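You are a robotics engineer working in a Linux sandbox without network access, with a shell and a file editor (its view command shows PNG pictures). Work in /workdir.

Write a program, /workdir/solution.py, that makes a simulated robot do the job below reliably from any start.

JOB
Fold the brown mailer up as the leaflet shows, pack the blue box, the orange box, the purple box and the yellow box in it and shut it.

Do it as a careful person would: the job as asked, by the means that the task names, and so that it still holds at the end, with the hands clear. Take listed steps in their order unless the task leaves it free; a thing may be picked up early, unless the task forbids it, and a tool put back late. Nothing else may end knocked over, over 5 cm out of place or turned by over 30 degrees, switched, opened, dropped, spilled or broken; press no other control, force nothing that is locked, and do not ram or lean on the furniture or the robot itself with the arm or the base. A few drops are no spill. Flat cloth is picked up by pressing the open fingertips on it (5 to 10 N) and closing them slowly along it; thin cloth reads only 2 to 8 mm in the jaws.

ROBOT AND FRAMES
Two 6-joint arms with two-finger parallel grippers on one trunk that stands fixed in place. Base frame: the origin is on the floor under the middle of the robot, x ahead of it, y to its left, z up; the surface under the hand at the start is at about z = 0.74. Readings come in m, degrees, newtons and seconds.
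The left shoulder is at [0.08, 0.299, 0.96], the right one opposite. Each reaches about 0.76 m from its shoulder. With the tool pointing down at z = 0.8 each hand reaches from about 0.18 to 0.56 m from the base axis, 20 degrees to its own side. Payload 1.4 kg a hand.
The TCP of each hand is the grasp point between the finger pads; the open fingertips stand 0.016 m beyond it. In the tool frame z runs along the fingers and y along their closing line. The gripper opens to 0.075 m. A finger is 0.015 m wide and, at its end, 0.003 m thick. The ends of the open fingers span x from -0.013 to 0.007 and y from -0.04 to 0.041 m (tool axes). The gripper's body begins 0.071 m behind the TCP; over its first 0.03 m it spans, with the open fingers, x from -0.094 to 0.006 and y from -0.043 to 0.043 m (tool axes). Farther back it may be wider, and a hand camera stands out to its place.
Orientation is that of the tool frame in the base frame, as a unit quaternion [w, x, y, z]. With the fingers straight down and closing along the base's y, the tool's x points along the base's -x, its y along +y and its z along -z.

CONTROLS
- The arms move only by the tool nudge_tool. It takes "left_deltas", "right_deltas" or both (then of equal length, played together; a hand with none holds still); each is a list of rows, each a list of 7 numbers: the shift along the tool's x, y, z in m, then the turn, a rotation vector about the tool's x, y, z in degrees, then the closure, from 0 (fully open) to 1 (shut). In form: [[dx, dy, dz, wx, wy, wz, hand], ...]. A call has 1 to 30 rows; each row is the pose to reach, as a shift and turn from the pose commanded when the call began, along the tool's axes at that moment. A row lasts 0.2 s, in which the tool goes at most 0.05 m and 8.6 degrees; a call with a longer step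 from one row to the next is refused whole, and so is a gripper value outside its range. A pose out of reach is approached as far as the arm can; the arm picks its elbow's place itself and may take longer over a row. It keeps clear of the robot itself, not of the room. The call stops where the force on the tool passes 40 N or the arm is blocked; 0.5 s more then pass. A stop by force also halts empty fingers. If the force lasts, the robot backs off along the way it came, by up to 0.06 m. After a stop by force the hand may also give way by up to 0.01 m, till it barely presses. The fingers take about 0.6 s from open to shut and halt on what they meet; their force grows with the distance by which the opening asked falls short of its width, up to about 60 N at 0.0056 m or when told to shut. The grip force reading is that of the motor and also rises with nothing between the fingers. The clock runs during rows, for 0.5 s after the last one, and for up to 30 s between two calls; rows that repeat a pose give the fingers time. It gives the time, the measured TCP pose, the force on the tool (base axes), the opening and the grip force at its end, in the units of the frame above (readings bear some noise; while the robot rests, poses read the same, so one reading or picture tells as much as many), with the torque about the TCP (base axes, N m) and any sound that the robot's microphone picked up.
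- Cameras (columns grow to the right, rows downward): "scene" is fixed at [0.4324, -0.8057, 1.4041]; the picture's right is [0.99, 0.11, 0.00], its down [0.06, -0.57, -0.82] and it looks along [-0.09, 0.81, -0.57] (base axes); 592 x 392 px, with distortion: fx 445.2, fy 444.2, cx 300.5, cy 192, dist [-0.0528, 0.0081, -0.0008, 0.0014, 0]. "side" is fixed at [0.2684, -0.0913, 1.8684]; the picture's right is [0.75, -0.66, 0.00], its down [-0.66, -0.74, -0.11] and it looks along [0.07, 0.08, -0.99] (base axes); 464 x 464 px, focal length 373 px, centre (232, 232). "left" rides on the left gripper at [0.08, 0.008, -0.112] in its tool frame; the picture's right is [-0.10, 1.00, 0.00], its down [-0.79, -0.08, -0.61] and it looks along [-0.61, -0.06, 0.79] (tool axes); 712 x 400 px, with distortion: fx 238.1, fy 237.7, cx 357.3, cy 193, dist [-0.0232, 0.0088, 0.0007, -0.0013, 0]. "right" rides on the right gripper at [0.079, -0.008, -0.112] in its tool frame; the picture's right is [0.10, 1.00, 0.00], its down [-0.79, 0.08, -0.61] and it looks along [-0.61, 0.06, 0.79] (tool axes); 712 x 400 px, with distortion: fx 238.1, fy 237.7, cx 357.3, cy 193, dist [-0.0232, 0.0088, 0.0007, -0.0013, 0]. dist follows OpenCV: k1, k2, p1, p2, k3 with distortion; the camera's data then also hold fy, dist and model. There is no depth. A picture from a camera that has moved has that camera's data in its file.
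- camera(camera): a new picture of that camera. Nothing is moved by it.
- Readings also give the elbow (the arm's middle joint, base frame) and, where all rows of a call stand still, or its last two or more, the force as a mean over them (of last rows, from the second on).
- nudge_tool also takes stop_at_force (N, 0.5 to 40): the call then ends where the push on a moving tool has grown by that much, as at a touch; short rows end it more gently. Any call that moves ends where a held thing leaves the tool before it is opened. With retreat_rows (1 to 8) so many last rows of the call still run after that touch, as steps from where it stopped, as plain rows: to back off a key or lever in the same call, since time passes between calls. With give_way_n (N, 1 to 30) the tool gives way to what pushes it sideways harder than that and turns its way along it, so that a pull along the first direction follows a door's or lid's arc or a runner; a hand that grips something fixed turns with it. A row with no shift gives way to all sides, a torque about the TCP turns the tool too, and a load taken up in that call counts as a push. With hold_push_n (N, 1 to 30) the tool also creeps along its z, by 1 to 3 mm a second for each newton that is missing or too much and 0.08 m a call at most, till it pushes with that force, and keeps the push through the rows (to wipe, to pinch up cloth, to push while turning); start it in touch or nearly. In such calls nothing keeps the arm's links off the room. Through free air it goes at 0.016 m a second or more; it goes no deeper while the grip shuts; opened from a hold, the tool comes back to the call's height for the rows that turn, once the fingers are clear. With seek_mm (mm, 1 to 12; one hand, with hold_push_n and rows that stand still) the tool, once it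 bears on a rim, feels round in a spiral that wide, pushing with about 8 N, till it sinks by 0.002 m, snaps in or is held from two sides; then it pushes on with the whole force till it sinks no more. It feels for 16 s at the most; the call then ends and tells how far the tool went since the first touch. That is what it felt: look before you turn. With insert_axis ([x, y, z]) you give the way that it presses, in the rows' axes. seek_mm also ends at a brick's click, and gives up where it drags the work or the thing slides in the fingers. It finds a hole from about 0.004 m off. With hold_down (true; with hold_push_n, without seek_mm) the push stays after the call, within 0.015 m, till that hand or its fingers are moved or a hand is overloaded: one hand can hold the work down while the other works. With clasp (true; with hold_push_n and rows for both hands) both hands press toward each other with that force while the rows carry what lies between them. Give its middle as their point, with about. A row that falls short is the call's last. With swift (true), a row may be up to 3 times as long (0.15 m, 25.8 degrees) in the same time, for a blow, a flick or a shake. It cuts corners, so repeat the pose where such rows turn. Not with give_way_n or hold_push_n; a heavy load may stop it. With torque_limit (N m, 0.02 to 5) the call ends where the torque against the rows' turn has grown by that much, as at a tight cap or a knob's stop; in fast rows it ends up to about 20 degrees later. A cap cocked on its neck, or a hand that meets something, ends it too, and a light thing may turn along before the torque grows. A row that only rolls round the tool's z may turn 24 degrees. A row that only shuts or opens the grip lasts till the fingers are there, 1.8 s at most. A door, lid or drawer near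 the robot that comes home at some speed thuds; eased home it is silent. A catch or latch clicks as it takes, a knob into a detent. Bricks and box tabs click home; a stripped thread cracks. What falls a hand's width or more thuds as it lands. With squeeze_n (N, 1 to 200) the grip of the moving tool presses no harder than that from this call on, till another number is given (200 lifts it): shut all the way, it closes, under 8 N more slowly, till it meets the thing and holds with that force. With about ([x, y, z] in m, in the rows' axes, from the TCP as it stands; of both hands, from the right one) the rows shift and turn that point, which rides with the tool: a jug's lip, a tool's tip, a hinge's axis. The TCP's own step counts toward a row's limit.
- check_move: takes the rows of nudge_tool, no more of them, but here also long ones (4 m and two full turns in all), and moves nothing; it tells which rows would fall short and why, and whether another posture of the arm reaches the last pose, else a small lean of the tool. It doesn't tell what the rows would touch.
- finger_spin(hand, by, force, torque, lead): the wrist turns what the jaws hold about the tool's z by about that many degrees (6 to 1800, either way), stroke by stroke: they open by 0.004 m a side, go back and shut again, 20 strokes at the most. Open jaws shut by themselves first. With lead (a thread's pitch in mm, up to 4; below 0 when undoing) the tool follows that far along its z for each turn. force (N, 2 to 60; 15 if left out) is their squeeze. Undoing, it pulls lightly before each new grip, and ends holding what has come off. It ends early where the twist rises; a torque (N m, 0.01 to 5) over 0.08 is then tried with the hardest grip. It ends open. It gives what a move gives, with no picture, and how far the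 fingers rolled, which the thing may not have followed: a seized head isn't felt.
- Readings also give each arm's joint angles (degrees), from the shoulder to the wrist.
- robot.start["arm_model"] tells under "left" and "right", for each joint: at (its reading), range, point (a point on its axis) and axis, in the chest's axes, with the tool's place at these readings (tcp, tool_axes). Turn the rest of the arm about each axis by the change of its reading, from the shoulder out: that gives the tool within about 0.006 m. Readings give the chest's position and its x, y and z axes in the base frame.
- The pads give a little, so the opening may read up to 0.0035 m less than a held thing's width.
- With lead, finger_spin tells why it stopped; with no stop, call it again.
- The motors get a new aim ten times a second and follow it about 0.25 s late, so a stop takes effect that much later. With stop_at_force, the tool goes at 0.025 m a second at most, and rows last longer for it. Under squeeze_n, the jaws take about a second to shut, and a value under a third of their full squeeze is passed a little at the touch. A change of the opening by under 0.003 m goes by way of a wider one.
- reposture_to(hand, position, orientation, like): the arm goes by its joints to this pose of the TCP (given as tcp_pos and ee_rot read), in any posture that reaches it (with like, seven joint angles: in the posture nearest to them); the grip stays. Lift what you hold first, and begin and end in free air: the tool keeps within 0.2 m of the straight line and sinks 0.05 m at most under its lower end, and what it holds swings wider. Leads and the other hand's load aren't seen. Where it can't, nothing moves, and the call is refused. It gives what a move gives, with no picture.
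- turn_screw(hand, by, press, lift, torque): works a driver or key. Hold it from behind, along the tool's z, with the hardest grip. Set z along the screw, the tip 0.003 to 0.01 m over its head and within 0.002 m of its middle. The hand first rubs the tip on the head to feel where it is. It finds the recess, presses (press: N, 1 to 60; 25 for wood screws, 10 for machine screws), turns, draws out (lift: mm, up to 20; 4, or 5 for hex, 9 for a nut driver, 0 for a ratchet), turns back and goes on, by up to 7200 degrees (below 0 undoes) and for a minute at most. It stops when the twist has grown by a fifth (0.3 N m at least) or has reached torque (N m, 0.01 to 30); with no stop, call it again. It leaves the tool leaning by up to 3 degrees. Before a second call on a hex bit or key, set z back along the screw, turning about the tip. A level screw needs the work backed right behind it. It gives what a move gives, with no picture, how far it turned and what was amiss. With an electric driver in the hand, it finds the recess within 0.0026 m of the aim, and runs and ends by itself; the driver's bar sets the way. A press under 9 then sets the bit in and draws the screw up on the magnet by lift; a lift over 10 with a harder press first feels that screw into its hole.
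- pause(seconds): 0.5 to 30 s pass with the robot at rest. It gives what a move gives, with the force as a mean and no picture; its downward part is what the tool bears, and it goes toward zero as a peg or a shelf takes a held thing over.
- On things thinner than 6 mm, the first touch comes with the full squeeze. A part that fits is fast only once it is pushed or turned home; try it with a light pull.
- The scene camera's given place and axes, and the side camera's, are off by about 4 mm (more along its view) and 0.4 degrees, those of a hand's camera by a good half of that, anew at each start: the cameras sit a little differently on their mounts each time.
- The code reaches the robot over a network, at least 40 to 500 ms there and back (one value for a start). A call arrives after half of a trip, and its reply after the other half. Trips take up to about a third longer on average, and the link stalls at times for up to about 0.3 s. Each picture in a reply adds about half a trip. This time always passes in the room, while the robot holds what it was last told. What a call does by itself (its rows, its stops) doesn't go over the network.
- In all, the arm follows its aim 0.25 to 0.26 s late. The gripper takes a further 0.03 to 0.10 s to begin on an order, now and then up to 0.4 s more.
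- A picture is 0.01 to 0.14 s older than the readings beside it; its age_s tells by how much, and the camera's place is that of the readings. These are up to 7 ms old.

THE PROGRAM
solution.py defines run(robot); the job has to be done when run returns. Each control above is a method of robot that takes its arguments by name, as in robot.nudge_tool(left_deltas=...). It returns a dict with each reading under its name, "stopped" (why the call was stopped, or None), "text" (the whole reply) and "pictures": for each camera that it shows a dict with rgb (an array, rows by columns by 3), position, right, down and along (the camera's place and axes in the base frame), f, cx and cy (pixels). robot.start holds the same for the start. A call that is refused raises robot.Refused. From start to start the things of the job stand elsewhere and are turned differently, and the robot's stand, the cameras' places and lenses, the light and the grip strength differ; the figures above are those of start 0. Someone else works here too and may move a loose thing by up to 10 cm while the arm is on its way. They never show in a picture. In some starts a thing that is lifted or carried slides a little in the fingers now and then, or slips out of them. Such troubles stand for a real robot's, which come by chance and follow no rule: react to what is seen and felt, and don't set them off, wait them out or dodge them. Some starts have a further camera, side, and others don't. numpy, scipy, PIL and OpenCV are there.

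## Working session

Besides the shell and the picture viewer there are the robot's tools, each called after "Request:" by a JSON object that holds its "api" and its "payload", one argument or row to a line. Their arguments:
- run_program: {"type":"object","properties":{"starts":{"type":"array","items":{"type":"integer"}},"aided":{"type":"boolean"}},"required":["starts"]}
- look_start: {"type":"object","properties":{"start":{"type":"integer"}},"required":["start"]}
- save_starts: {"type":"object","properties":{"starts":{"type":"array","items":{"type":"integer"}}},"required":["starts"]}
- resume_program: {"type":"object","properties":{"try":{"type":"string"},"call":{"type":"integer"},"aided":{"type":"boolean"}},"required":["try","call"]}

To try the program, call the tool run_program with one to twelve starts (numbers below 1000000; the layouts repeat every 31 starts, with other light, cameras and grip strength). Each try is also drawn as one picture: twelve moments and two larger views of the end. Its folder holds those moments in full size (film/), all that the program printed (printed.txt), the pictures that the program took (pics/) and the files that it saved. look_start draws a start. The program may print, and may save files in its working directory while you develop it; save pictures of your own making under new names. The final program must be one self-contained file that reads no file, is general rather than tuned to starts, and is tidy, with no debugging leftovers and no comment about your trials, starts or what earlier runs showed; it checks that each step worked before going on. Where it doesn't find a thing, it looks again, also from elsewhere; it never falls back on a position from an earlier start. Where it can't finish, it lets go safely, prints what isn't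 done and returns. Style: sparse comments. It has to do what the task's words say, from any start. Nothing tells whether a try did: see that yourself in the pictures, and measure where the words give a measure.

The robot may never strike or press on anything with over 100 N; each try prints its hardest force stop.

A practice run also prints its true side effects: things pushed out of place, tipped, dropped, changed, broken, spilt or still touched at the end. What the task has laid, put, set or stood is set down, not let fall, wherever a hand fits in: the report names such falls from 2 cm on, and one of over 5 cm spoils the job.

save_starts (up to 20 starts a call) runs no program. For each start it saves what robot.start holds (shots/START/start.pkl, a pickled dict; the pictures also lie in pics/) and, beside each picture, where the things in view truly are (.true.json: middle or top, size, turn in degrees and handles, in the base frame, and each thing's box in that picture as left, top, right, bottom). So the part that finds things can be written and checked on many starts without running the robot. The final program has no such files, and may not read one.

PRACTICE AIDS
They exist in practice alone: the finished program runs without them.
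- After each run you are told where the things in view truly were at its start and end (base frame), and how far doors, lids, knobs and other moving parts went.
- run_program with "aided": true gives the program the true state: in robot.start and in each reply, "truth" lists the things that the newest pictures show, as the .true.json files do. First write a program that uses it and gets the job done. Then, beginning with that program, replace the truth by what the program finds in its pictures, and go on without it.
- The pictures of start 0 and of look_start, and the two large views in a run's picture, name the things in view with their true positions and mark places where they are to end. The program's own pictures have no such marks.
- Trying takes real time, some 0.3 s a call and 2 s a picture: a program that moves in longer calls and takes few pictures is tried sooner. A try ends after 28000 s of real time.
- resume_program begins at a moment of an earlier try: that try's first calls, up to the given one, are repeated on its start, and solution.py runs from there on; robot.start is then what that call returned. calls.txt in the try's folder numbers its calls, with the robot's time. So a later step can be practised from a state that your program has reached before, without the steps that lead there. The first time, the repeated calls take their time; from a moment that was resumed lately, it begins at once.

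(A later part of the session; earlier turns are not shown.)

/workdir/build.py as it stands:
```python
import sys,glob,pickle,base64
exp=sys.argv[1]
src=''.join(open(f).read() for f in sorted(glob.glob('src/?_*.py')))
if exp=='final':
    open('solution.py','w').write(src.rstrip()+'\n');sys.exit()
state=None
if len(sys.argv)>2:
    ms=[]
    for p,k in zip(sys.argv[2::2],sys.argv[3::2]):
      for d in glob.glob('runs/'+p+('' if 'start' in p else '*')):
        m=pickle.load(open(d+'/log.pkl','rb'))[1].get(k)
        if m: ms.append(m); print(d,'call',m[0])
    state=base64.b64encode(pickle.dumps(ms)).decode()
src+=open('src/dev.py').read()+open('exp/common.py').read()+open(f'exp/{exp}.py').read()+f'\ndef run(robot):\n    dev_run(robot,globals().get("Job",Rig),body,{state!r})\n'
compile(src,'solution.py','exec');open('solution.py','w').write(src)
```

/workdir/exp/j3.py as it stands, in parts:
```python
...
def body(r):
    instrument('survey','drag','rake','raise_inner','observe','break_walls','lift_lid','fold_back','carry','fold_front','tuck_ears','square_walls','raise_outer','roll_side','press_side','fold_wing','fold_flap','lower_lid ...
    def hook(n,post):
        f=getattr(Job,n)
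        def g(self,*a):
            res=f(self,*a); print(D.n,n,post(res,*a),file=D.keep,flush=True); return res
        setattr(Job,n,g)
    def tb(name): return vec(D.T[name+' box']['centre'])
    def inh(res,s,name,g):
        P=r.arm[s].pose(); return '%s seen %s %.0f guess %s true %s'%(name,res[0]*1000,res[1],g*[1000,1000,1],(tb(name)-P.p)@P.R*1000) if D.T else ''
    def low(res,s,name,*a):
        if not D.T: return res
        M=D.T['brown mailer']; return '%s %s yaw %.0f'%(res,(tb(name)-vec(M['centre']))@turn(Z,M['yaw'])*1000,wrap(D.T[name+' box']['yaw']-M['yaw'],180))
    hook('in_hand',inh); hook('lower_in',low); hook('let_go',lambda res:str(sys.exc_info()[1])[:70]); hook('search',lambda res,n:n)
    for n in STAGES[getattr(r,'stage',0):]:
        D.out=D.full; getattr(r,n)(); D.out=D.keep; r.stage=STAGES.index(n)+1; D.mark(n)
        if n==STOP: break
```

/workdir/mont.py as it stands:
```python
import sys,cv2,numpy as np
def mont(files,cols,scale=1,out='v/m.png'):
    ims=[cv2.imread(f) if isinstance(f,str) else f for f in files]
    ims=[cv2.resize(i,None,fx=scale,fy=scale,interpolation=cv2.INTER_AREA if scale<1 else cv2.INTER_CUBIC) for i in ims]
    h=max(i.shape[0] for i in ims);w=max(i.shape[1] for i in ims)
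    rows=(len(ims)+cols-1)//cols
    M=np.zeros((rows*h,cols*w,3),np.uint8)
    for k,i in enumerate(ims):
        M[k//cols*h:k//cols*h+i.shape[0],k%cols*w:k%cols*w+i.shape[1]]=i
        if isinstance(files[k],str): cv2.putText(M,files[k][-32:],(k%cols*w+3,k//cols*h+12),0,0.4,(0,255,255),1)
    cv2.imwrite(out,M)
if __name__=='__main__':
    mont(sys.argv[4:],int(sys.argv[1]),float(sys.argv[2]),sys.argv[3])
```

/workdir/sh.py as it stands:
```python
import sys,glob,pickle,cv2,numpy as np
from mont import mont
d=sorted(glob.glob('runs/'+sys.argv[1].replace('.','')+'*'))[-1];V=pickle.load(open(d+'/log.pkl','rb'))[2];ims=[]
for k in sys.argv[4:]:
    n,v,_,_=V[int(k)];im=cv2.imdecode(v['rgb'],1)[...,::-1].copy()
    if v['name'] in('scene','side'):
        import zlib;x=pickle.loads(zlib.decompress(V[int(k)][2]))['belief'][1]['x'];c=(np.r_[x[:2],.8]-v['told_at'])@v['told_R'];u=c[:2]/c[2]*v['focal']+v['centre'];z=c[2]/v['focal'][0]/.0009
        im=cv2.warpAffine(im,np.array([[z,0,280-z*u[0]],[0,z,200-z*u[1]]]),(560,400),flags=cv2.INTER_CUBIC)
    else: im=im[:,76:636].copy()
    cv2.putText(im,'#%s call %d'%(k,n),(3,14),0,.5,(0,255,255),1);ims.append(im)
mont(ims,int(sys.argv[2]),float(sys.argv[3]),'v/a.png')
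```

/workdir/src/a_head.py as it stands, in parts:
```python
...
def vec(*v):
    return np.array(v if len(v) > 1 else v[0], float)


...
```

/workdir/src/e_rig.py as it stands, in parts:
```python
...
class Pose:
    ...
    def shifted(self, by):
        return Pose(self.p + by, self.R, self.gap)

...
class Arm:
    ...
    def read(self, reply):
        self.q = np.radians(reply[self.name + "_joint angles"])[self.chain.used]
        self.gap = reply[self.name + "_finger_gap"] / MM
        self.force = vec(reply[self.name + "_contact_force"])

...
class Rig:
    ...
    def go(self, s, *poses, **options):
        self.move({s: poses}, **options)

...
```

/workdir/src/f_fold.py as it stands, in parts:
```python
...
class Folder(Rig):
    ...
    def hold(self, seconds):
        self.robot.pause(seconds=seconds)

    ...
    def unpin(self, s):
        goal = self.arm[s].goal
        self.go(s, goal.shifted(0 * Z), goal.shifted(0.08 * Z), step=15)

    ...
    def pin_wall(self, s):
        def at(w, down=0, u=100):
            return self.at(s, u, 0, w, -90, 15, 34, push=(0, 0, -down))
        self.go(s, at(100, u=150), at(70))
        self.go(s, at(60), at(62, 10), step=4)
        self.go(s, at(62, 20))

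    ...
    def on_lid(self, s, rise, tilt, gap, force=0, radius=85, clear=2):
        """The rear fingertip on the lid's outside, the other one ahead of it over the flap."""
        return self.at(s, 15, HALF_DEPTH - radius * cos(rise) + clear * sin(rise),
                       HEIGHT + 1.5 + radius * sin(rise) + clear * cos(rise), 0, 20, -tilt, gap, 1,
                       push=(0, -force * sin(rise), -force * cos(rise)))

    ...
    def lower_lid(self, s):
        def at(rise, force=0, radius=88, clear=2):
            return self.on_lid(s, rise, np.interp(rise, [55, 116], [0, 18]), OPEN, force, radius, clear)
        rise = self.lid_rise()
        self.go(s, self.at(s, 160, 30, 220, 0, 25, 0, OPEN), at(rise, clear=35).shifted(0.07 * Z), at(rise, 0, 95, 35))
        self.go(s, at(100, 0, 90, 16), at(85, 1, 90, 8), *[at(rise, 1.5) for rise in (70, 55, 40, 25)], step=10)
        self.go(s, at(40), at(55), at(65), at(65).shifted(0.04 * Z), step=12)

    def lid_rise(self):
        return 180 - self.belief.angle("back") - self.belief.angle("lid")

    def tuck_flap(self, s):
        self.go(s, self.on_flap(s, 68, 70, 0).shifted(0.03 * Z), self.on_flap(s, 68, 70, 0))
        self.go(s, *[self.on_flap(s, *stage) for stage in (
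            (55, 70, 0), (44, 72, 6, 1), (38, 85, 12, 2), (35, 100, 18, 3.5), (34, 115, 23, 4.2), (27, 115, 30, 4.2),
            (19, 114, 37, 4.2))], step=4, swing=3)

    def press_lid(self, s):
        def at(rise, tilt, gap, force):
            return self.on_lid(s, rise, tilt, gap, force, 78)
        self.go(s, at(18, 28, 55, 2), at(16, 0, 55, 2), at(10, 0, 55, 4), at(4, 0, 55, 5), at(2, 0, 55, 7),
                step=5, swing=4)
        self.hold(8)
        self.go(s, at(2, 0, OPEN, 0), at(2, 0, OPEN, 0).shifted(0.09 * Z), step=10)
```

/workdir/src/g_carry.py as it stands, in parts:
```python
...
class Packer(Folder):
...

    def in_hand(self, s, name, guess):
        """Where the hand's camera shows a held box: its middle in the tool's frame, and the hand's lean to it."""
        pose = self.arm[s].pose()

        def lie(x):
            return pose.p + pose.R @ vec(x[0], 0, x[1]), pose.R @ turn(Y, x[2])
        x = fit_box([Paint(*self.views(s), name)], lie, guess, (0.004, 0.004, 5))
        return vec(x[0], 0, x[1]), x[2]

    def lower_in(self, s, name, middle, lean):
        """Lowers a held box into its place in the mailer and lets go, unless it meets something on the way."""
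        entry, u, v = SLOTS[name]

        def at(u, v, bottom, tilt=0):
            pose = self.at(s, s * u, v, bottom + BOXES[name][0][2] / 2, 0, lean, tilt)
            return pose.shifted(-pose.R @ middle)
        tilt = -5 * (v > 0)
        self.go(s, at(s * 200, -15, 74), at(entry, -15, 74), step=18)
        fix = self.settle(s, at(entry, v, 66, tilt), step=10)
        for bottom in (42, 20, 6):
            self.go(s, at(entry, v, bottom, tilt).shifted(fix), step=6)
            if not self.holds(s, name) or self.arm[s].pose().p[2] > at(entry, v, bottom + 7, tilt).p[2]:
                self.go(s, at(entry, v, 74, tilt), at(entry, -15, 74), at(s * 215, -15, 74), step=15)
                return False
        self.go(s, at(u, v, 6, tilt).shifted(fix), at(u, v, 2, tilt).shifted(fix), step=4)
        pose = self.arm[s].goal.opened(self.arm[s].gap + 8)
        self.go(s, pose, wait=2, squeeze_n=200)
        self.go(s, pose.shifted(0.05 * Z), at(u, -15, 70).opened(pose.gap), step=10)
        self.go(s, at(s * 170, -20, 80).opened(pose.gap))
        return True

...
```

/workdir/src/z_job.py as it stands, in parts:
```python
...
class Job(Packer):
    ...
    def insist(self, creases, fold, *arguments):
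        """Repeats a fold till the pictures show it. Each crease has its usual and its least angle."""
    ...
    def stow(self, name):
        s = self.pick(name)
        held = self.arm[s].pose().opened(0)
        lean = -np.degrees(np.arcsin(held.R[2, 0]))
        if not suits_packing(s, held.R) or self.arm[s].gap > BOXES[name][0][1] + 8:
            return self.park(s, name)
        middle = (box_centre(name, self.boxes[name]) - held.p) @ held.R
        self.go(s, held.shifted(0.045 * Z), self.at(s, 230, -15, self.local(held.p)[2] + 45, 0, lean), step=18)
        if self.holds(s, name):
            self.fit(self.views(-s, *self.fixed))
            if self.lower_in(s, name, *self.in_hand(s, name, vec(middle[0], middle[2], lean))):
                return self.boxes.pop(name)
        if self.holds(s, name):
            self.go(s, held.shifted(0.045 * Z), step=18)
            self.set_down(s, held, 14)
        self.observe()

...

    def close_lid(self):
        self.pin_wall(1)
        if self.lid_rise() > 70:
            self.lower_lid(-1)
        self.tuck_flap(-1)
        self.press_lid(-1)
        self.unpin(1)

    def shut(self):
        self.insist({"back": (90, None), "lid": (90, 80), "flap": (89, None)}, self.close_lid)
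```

Request:
{"api": "resume_program", "payload": {
  "try": "092_start20",
  "call": 371,
  "aided": true
}}

```text
start 20: the program ran to its end; ended at 1316 s after 173 calls; force stops 0; side effects: none; picture: runs/095_start20/film.png
truly, at the start (base frame, m): brown mailer middle [0.435, -0.082, 0.741], turned -96.0 degrees; blue box middle [0.356, 0.226, 0.757], turned -74.0 degrees; brown mailer inside top [0.439, -0.082, 0.743], turned -96.0 degrees; orange box middle [0.506, 0.41, 0.754], turned -15.0 degrees; purple box middle [0.708, -0.268, 0.754], turned 119.0 degrees; yellow box middle [0.629, -0.376, 0.751], turned 93.0 degrees; brown mailer left front ear middle [0.366, 0.051, 0.741], turned to -0.0 degrees (shut 90.0, open 0.0); brown mailer front wall middle [0.352, -0.073, 0.741], turned to 0.0 degrees (shut 90.0, open 0.0); brown mailer left outer wall middle [0.449, 0.048, 0.741], turned to -0.0 degrees (shut 90.0, open 0.0); brown mailer left wall top middle [0.453, 0.079, 0.741], turned to 0.0 degrees (shut 90.0, open 0.0); brown mailer left inner wall middle [0.456, 0.109, 0.741], turned to 0.0 degrees (shut 90.0, open 0.0); brown mailer right inner wall middle [0.414, -0.273, 0.741], turned to 0.0 degrees (shut 90.0, open 0.0); brown mailer left back ear middle [0.531, 0.033, 0.741], turned to 0.0 degrees (shut 90.0, open 0.0); brown mailer right wall top middle [0.417, -0.243, 0.741], turned to 0.0 degrees (shut 90.0, open 0.0); brown mailer right front ear middle [0.339, -0.197, 0.741], turned to -0.0 degrees (shut 90.0, open 0.0); brown mailer back wall middle [0.519, -0.091, 0.741], turned to -0.0 degrees (shut 90.0, open 0.0)
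truly, at the end (base frame, m): brown mailer middle [0.405, -0.002, 0.741], turned -90.0 degrees; blue box middle [0.384, 0.033, 0.76], turned -90.0 degrees; brown mailer inside top [0.409, -0.002, 0.743], turned -90.0 degrees; orange box middle [0.43, 0.038, 0.757], turned -89.0 degrees; purple box middle [0.433, -0.049, 0.757], turned 91.0 degrees; yellow box middle [0.389, -0.055, 0.754], turned 89.0 degrees; brown mailer left wall top middle [0.405, 0.098, 0.797], turned to 79.9 degrees (shut 90.0, open 0.0); brown mailer right wall top middle [0.405, -0.102, 0.797], turned to 83.7 degrees (shut 90.0, open 0.0); brown mailer left lid wing middle [0.403, 0.09, 0.782], turned to 91.0 degrees (shut 90.0, open 0.0); brown mailer right lid wing middle [0.403, -0.094, 0.782], turned to 89.9 degrees (shut 90.0, open 0.0); brown mailer left outer wall middle [0.405, 0.102, 0.769], turned to 89.6 degrees (shut 90.0, open 0.0); brown mailer left front ear middle [0.374, 0.098, 0.768], turned to 89.5 degrees (shut 90.0, open 0.0); brown mailer right outer wall middle [0.405, -0.105, 0.769], turned to 89.5 degrees (shut 90.0, open 0.0); brown mailer left inner wall middle [0.405, 0.095, 0.771], turned to 99.2 degrees (shut 90.0, open 0.0); brown mailer right inner wall middle [0.405, -0.098, 0.77], turned to 95.8 degrees (shut 90.0, open 0.0); brown mailer lid middle [0.406, -0.002, 0.802], turned to 82.8 degrees (shut 90.0, open 0.0)
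truly, parts that move: brown mailer left front ear turns from 90 (shut) to 0 (open) degrees: -0 at the start, -0 to 89.5 on the way, 89.5 at the end; brown mailer front wall turns from 90 (shut) to 0 (open) degrees: 0 at the start, 0 to 91.1 on the way, 89.6 at the end; brown mailer left outer wall turns from 90 (shut) to 0 (open) degrees: -0 at the start, -0 to 89.6 on the way, 89.6 at the end; brown mailer left wall top turns from 90 (shut) to 0 (open) degrees: 0 at the start, 0 to 79.9 on the way, 79.9 at the end; brown mailer left inner wall turns from 90 (shut) to 0 (open) degrees: 0 at the start, 0 to 99.4 on the way, 99.2 at the end; brown mailer right inner wall turns from 90 (shut) to 0 (open) degrees: 0 at the start, 0 to 99 on the way, 95.8 at the end; brown mailer left back ear turns from 90 (shut) to 0 (open) degrees: 0 at the start, 0 to 89.5 on the way, 89.5 at the end; brown mailer right wall top turns from 90 (shut) to 0 (open) degrees: 0 at the start, 0 to 83.7 on the way, 83.7 at the end
```

```bash
cd /workdir && ./all
```

```text
### runs/095_start20
385 fold_wing 1 M(3 6 -1) B90 F91 li99 lo90 lt80 ri99 ro90 rt80 rw90 |392#3 0.80 lbe+90
406 fold_wing -1 M(5 6 -1) lw91 |413#7 0.80 lbe+90
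423 fold_flap -1 M(4 7 -1) B84 L-22 T70 ri96 rt83 |430#11 0.84 
441 in_hand orange seen [-3.6  0.  -1.5] 2 guess [-2.4 -4.  -0.2] true [-6.4  8.6  0.1]
450 lower_in True [-40.  25.  16.] yaw 1
465 in_hand purple seen [-4.9  0.  13.1] 9 guess [ 1.9 -2.  -0.4] true [ 4.6 -5.5 -1.6]
474 lower_in True [47. 28. 16.] yaw 1
486 in_hand blue seen [-5.6  0.   7. ] 1 guess [-2.   0.7 -0. ] true [-6.4  7.6  3.4]
495 lower_in True [-35. -21.  19.] yaw 0
507 in_hand yellow seen [-6.3  0.   0.2] -0 guess [-4.2 -4.7 -0.2] true [-0.1 -5.1 -5. ]
516 lower_in True [ 52. -17.  13.] yaw -1 |524#36 0.81 
530 lower_lid -1 M(4 7 -1) B91 L30
533 tuck_flap -1 M(4 7 -1) L58 T126
536 press_lid -1 M(4 6 -1) L83 T96 |544#40 0.89 T-13
08:53:24
```

```bash
cd /workdir && ./fl 0 524 540; python3 sh.py 095 2 1 35 36 39 40; grep -n -i "press_lid\|L9[0-9]\|L8[0-9]" runs/07[0-4]*/dev.txt | cut -c1-170 | head -20
```

```text
524 L(-183 -25 108.8)e(2 0 -1)F(0 0 1)g50 R(182 -23 109.4)e(-3 2 -1)F(-1 0 2)g50 
525 R(101 -2 69.3)e(1 -2 -1)F(1 1 2)g0 
526 R(99 -1 61.2)e(-1 -1 -1)F(1 -1 8)g0 
527 R(99 0 62.0)e(-1 0 0)F(0 2 18)g0 
528 L(-13 131 122.8)e(2 -2 -1)F(1 3 2)g73 
529 L(-14 -18 98.2)e(1 4 3)F(2 5 2)g73 B91 BL153 L61
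530 L(-18 21 173.6)e(-3 0 -3)F(0 -1 -2)g73 BL121 L30
531 L(-15 -15 160.2)e(0 -1 1)F(2 1 1)g39 
532 L(-16 -40 77.8)e(-1 4 1)F(2 -1 3)g39 BL147 L56 T124
533 L(-16 -38 70.2)e(-1 8 8)F(1 -3 4)g39 BL150 L58 T126
534 L(-11 3 68.6)e(4 24 7)F(0 2 9)g57 BL170 L78 T105
536 L(-18 -21 149.6)e(-3 0 -2)F(-1 0 -1)g75 BL174 L83 T96
537 R(98 -1 138.9)e(-2 -1 -3)F(0 1 -2)g0 
538 L(-159 -11 163.2)e(1 -1 -2)F(-1 -5 -1)g75 R(159 -10 164.3)e(-1 0 -1)F(1 -4 -1)g75 F89
runs/070_start16/dev.txt:1:302 R(183 -28 108.9)e(-2 -3 -1)F(1 -5 -1)g50 M(0 0 1 y0) BL88 F91 lfe90 li99 lo90 lt80 lw90 ri97 ro90 rt82 rw91
runs/070_start16/dev.txt:6:307 L(-40 45 178.5)e(2 1 -3)F(-1 -3 0)g2 BL92 L4 T36
runs/070_start16/dev.txt:7:308 L(-41 52 178.6)e(1 -1 -2)F(-1 -3 0)g2 BL89 L1 T40
runs/071_start16/dev.txt:2:321 L(-15 86 135.4)e(0 -2 -5)F(2 6 1)g75 B89 BL81 L-8 lt80
runs/071_start16/dev.txt:3:322 L(-15 49 134.3)e(0 -8 -9)F(3 5 1)g75 BL99 L8
runs/071_start16/dev.txt:13:331 L(-19 -43 70.7)e(-4 -20 -15)F(1 -1 4)g31 BL173 L82
runs/071_start16/dev.txt:18:335 L(-18 -37 65.9)e(-3 -10 -7)F(1 2 3)g50 BL176 L84 T63
runs/071_start16/dev.txt:20:337 L(-18 -36 64.2)e(-3 -8 3)F(-3 -1 18)g50 BL178 L86 T48
runs/072_start16/dev.txt:20:337 L(-18 13 105.6)e(-3 41 -1)F(2 7 -7)g51 R(101 -14 58.0)e(1 -16 -4)F(-3 -1 21)g0 M(-3 -38 6 y14) tilt2 BL98 L6 T86
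runs/074_start16/dev.txt:13:335 L(-17 -17 67.9)e(-2 1 -4)F(0 1 4)g56 BL173 L82 T97
runs/074_start16/dev.txt:14:336 L(-16 -18 59.2)e(-1 1 -5)F(1 2 4)g56 BL181 F89 L89 T91
runs/074_start16/dev.txt:15:337 L(-17 -19 56.9)e(-2 1 -3)F(0 2 12)g55 BL182 L91 T88
```

View /workdir/v/a.png

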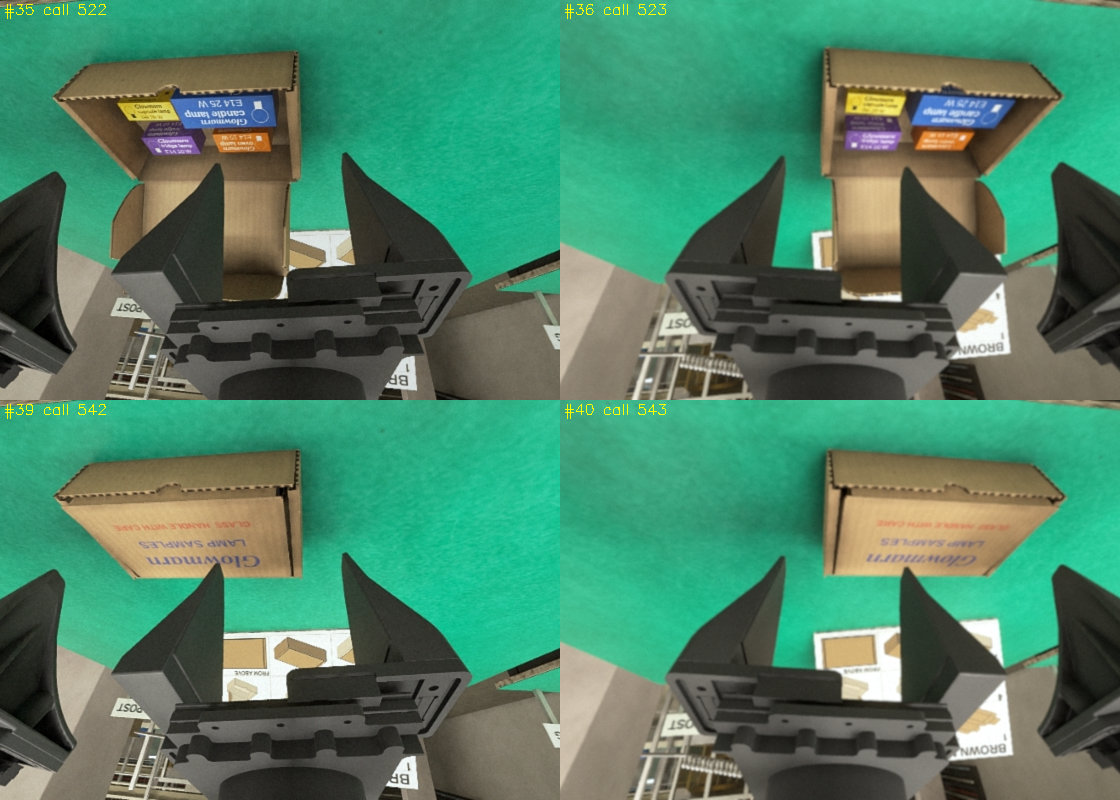

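```bash
cd /workdir && python3 - <<'E'
p='src/f_fold.py'; t=open(p).read()
a=t.index('    def press_lid(')
t=t[:a]+'''    def press_lid(self, s):
        self.go(s, *[self.on_lid(s, rise, tilt, 55, force, 78) for rise, tilt, force in (
            (18, 28, 2), (16, 0, 2), (10, 0, 4), (4, 0, 5), (2, 0, 7), (13, 0, 0))], step=5, swing=4)

    def seat_lid(self, s):
        def at(rise, force=0):
            return self.on_lid(s, rise, 0, 55, force, 97)
        self.go(s, at(14), step=8)
        self.go(s, at(6, 3), at(0, 6), at(0, 9), step=3)
        self.hold(8)
        self.go(s, at(0), at(0).shifted(0.07 * Z), step=10)
'''
open(p,'w').write(t)
p='src/z_job.py'; t=open(p).read()
a=t.index('    def close_lid(')
t=t[:a]+'''    def close_lid(self):
        if self.lid_rise() < 12:
            self.go(-1, self.on_lid(-1, 30, 0, 55))
            return self.seat_lid(-1)
        self.pin_wall(1)
        if self.lid_rise() > 70:
            self.lower_lid(-1)
        self.tuck_flap(-1)
        self.press_lid(-1)
        self.seat_lid(-1)
        self.unpin(1)

    def shut(self):
        self.insist({"back": (90, None), "lid": (90, 85), "flap": (89, None)}, self.close_lid)
'''
t=t.replace('''            if self.lower_in(s, name, *self.in_hand(s, name, vec(middle[0], middle[2], lean))):''','''            if self.lower_in(s, name, middle * [1, 0, 1], lean):''')
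open(p,'w').write(t)
p='src/g_carry.py'; t=open(p).read()
a=t.index('    def in_hand('); b=t.index('    def lower_in(')
t=t[:a]+t[b:]
open(p,'w').write(t)
p='exp/j3.py'; t=open(p).read()
t=t.replace("hook('in_hand',inh); ","").replace("'press_lid')","'press_lid','seat_lid')")
open(p,'w').write(t)
E
python3 dry.py d1 .39 0 -90 | sed -n '/mark pack/,$p' ; python3 build.py j3
```

```text
== mark pack
295 lower_lid:328 Lh:T 7
== mark shut
307 calls
```

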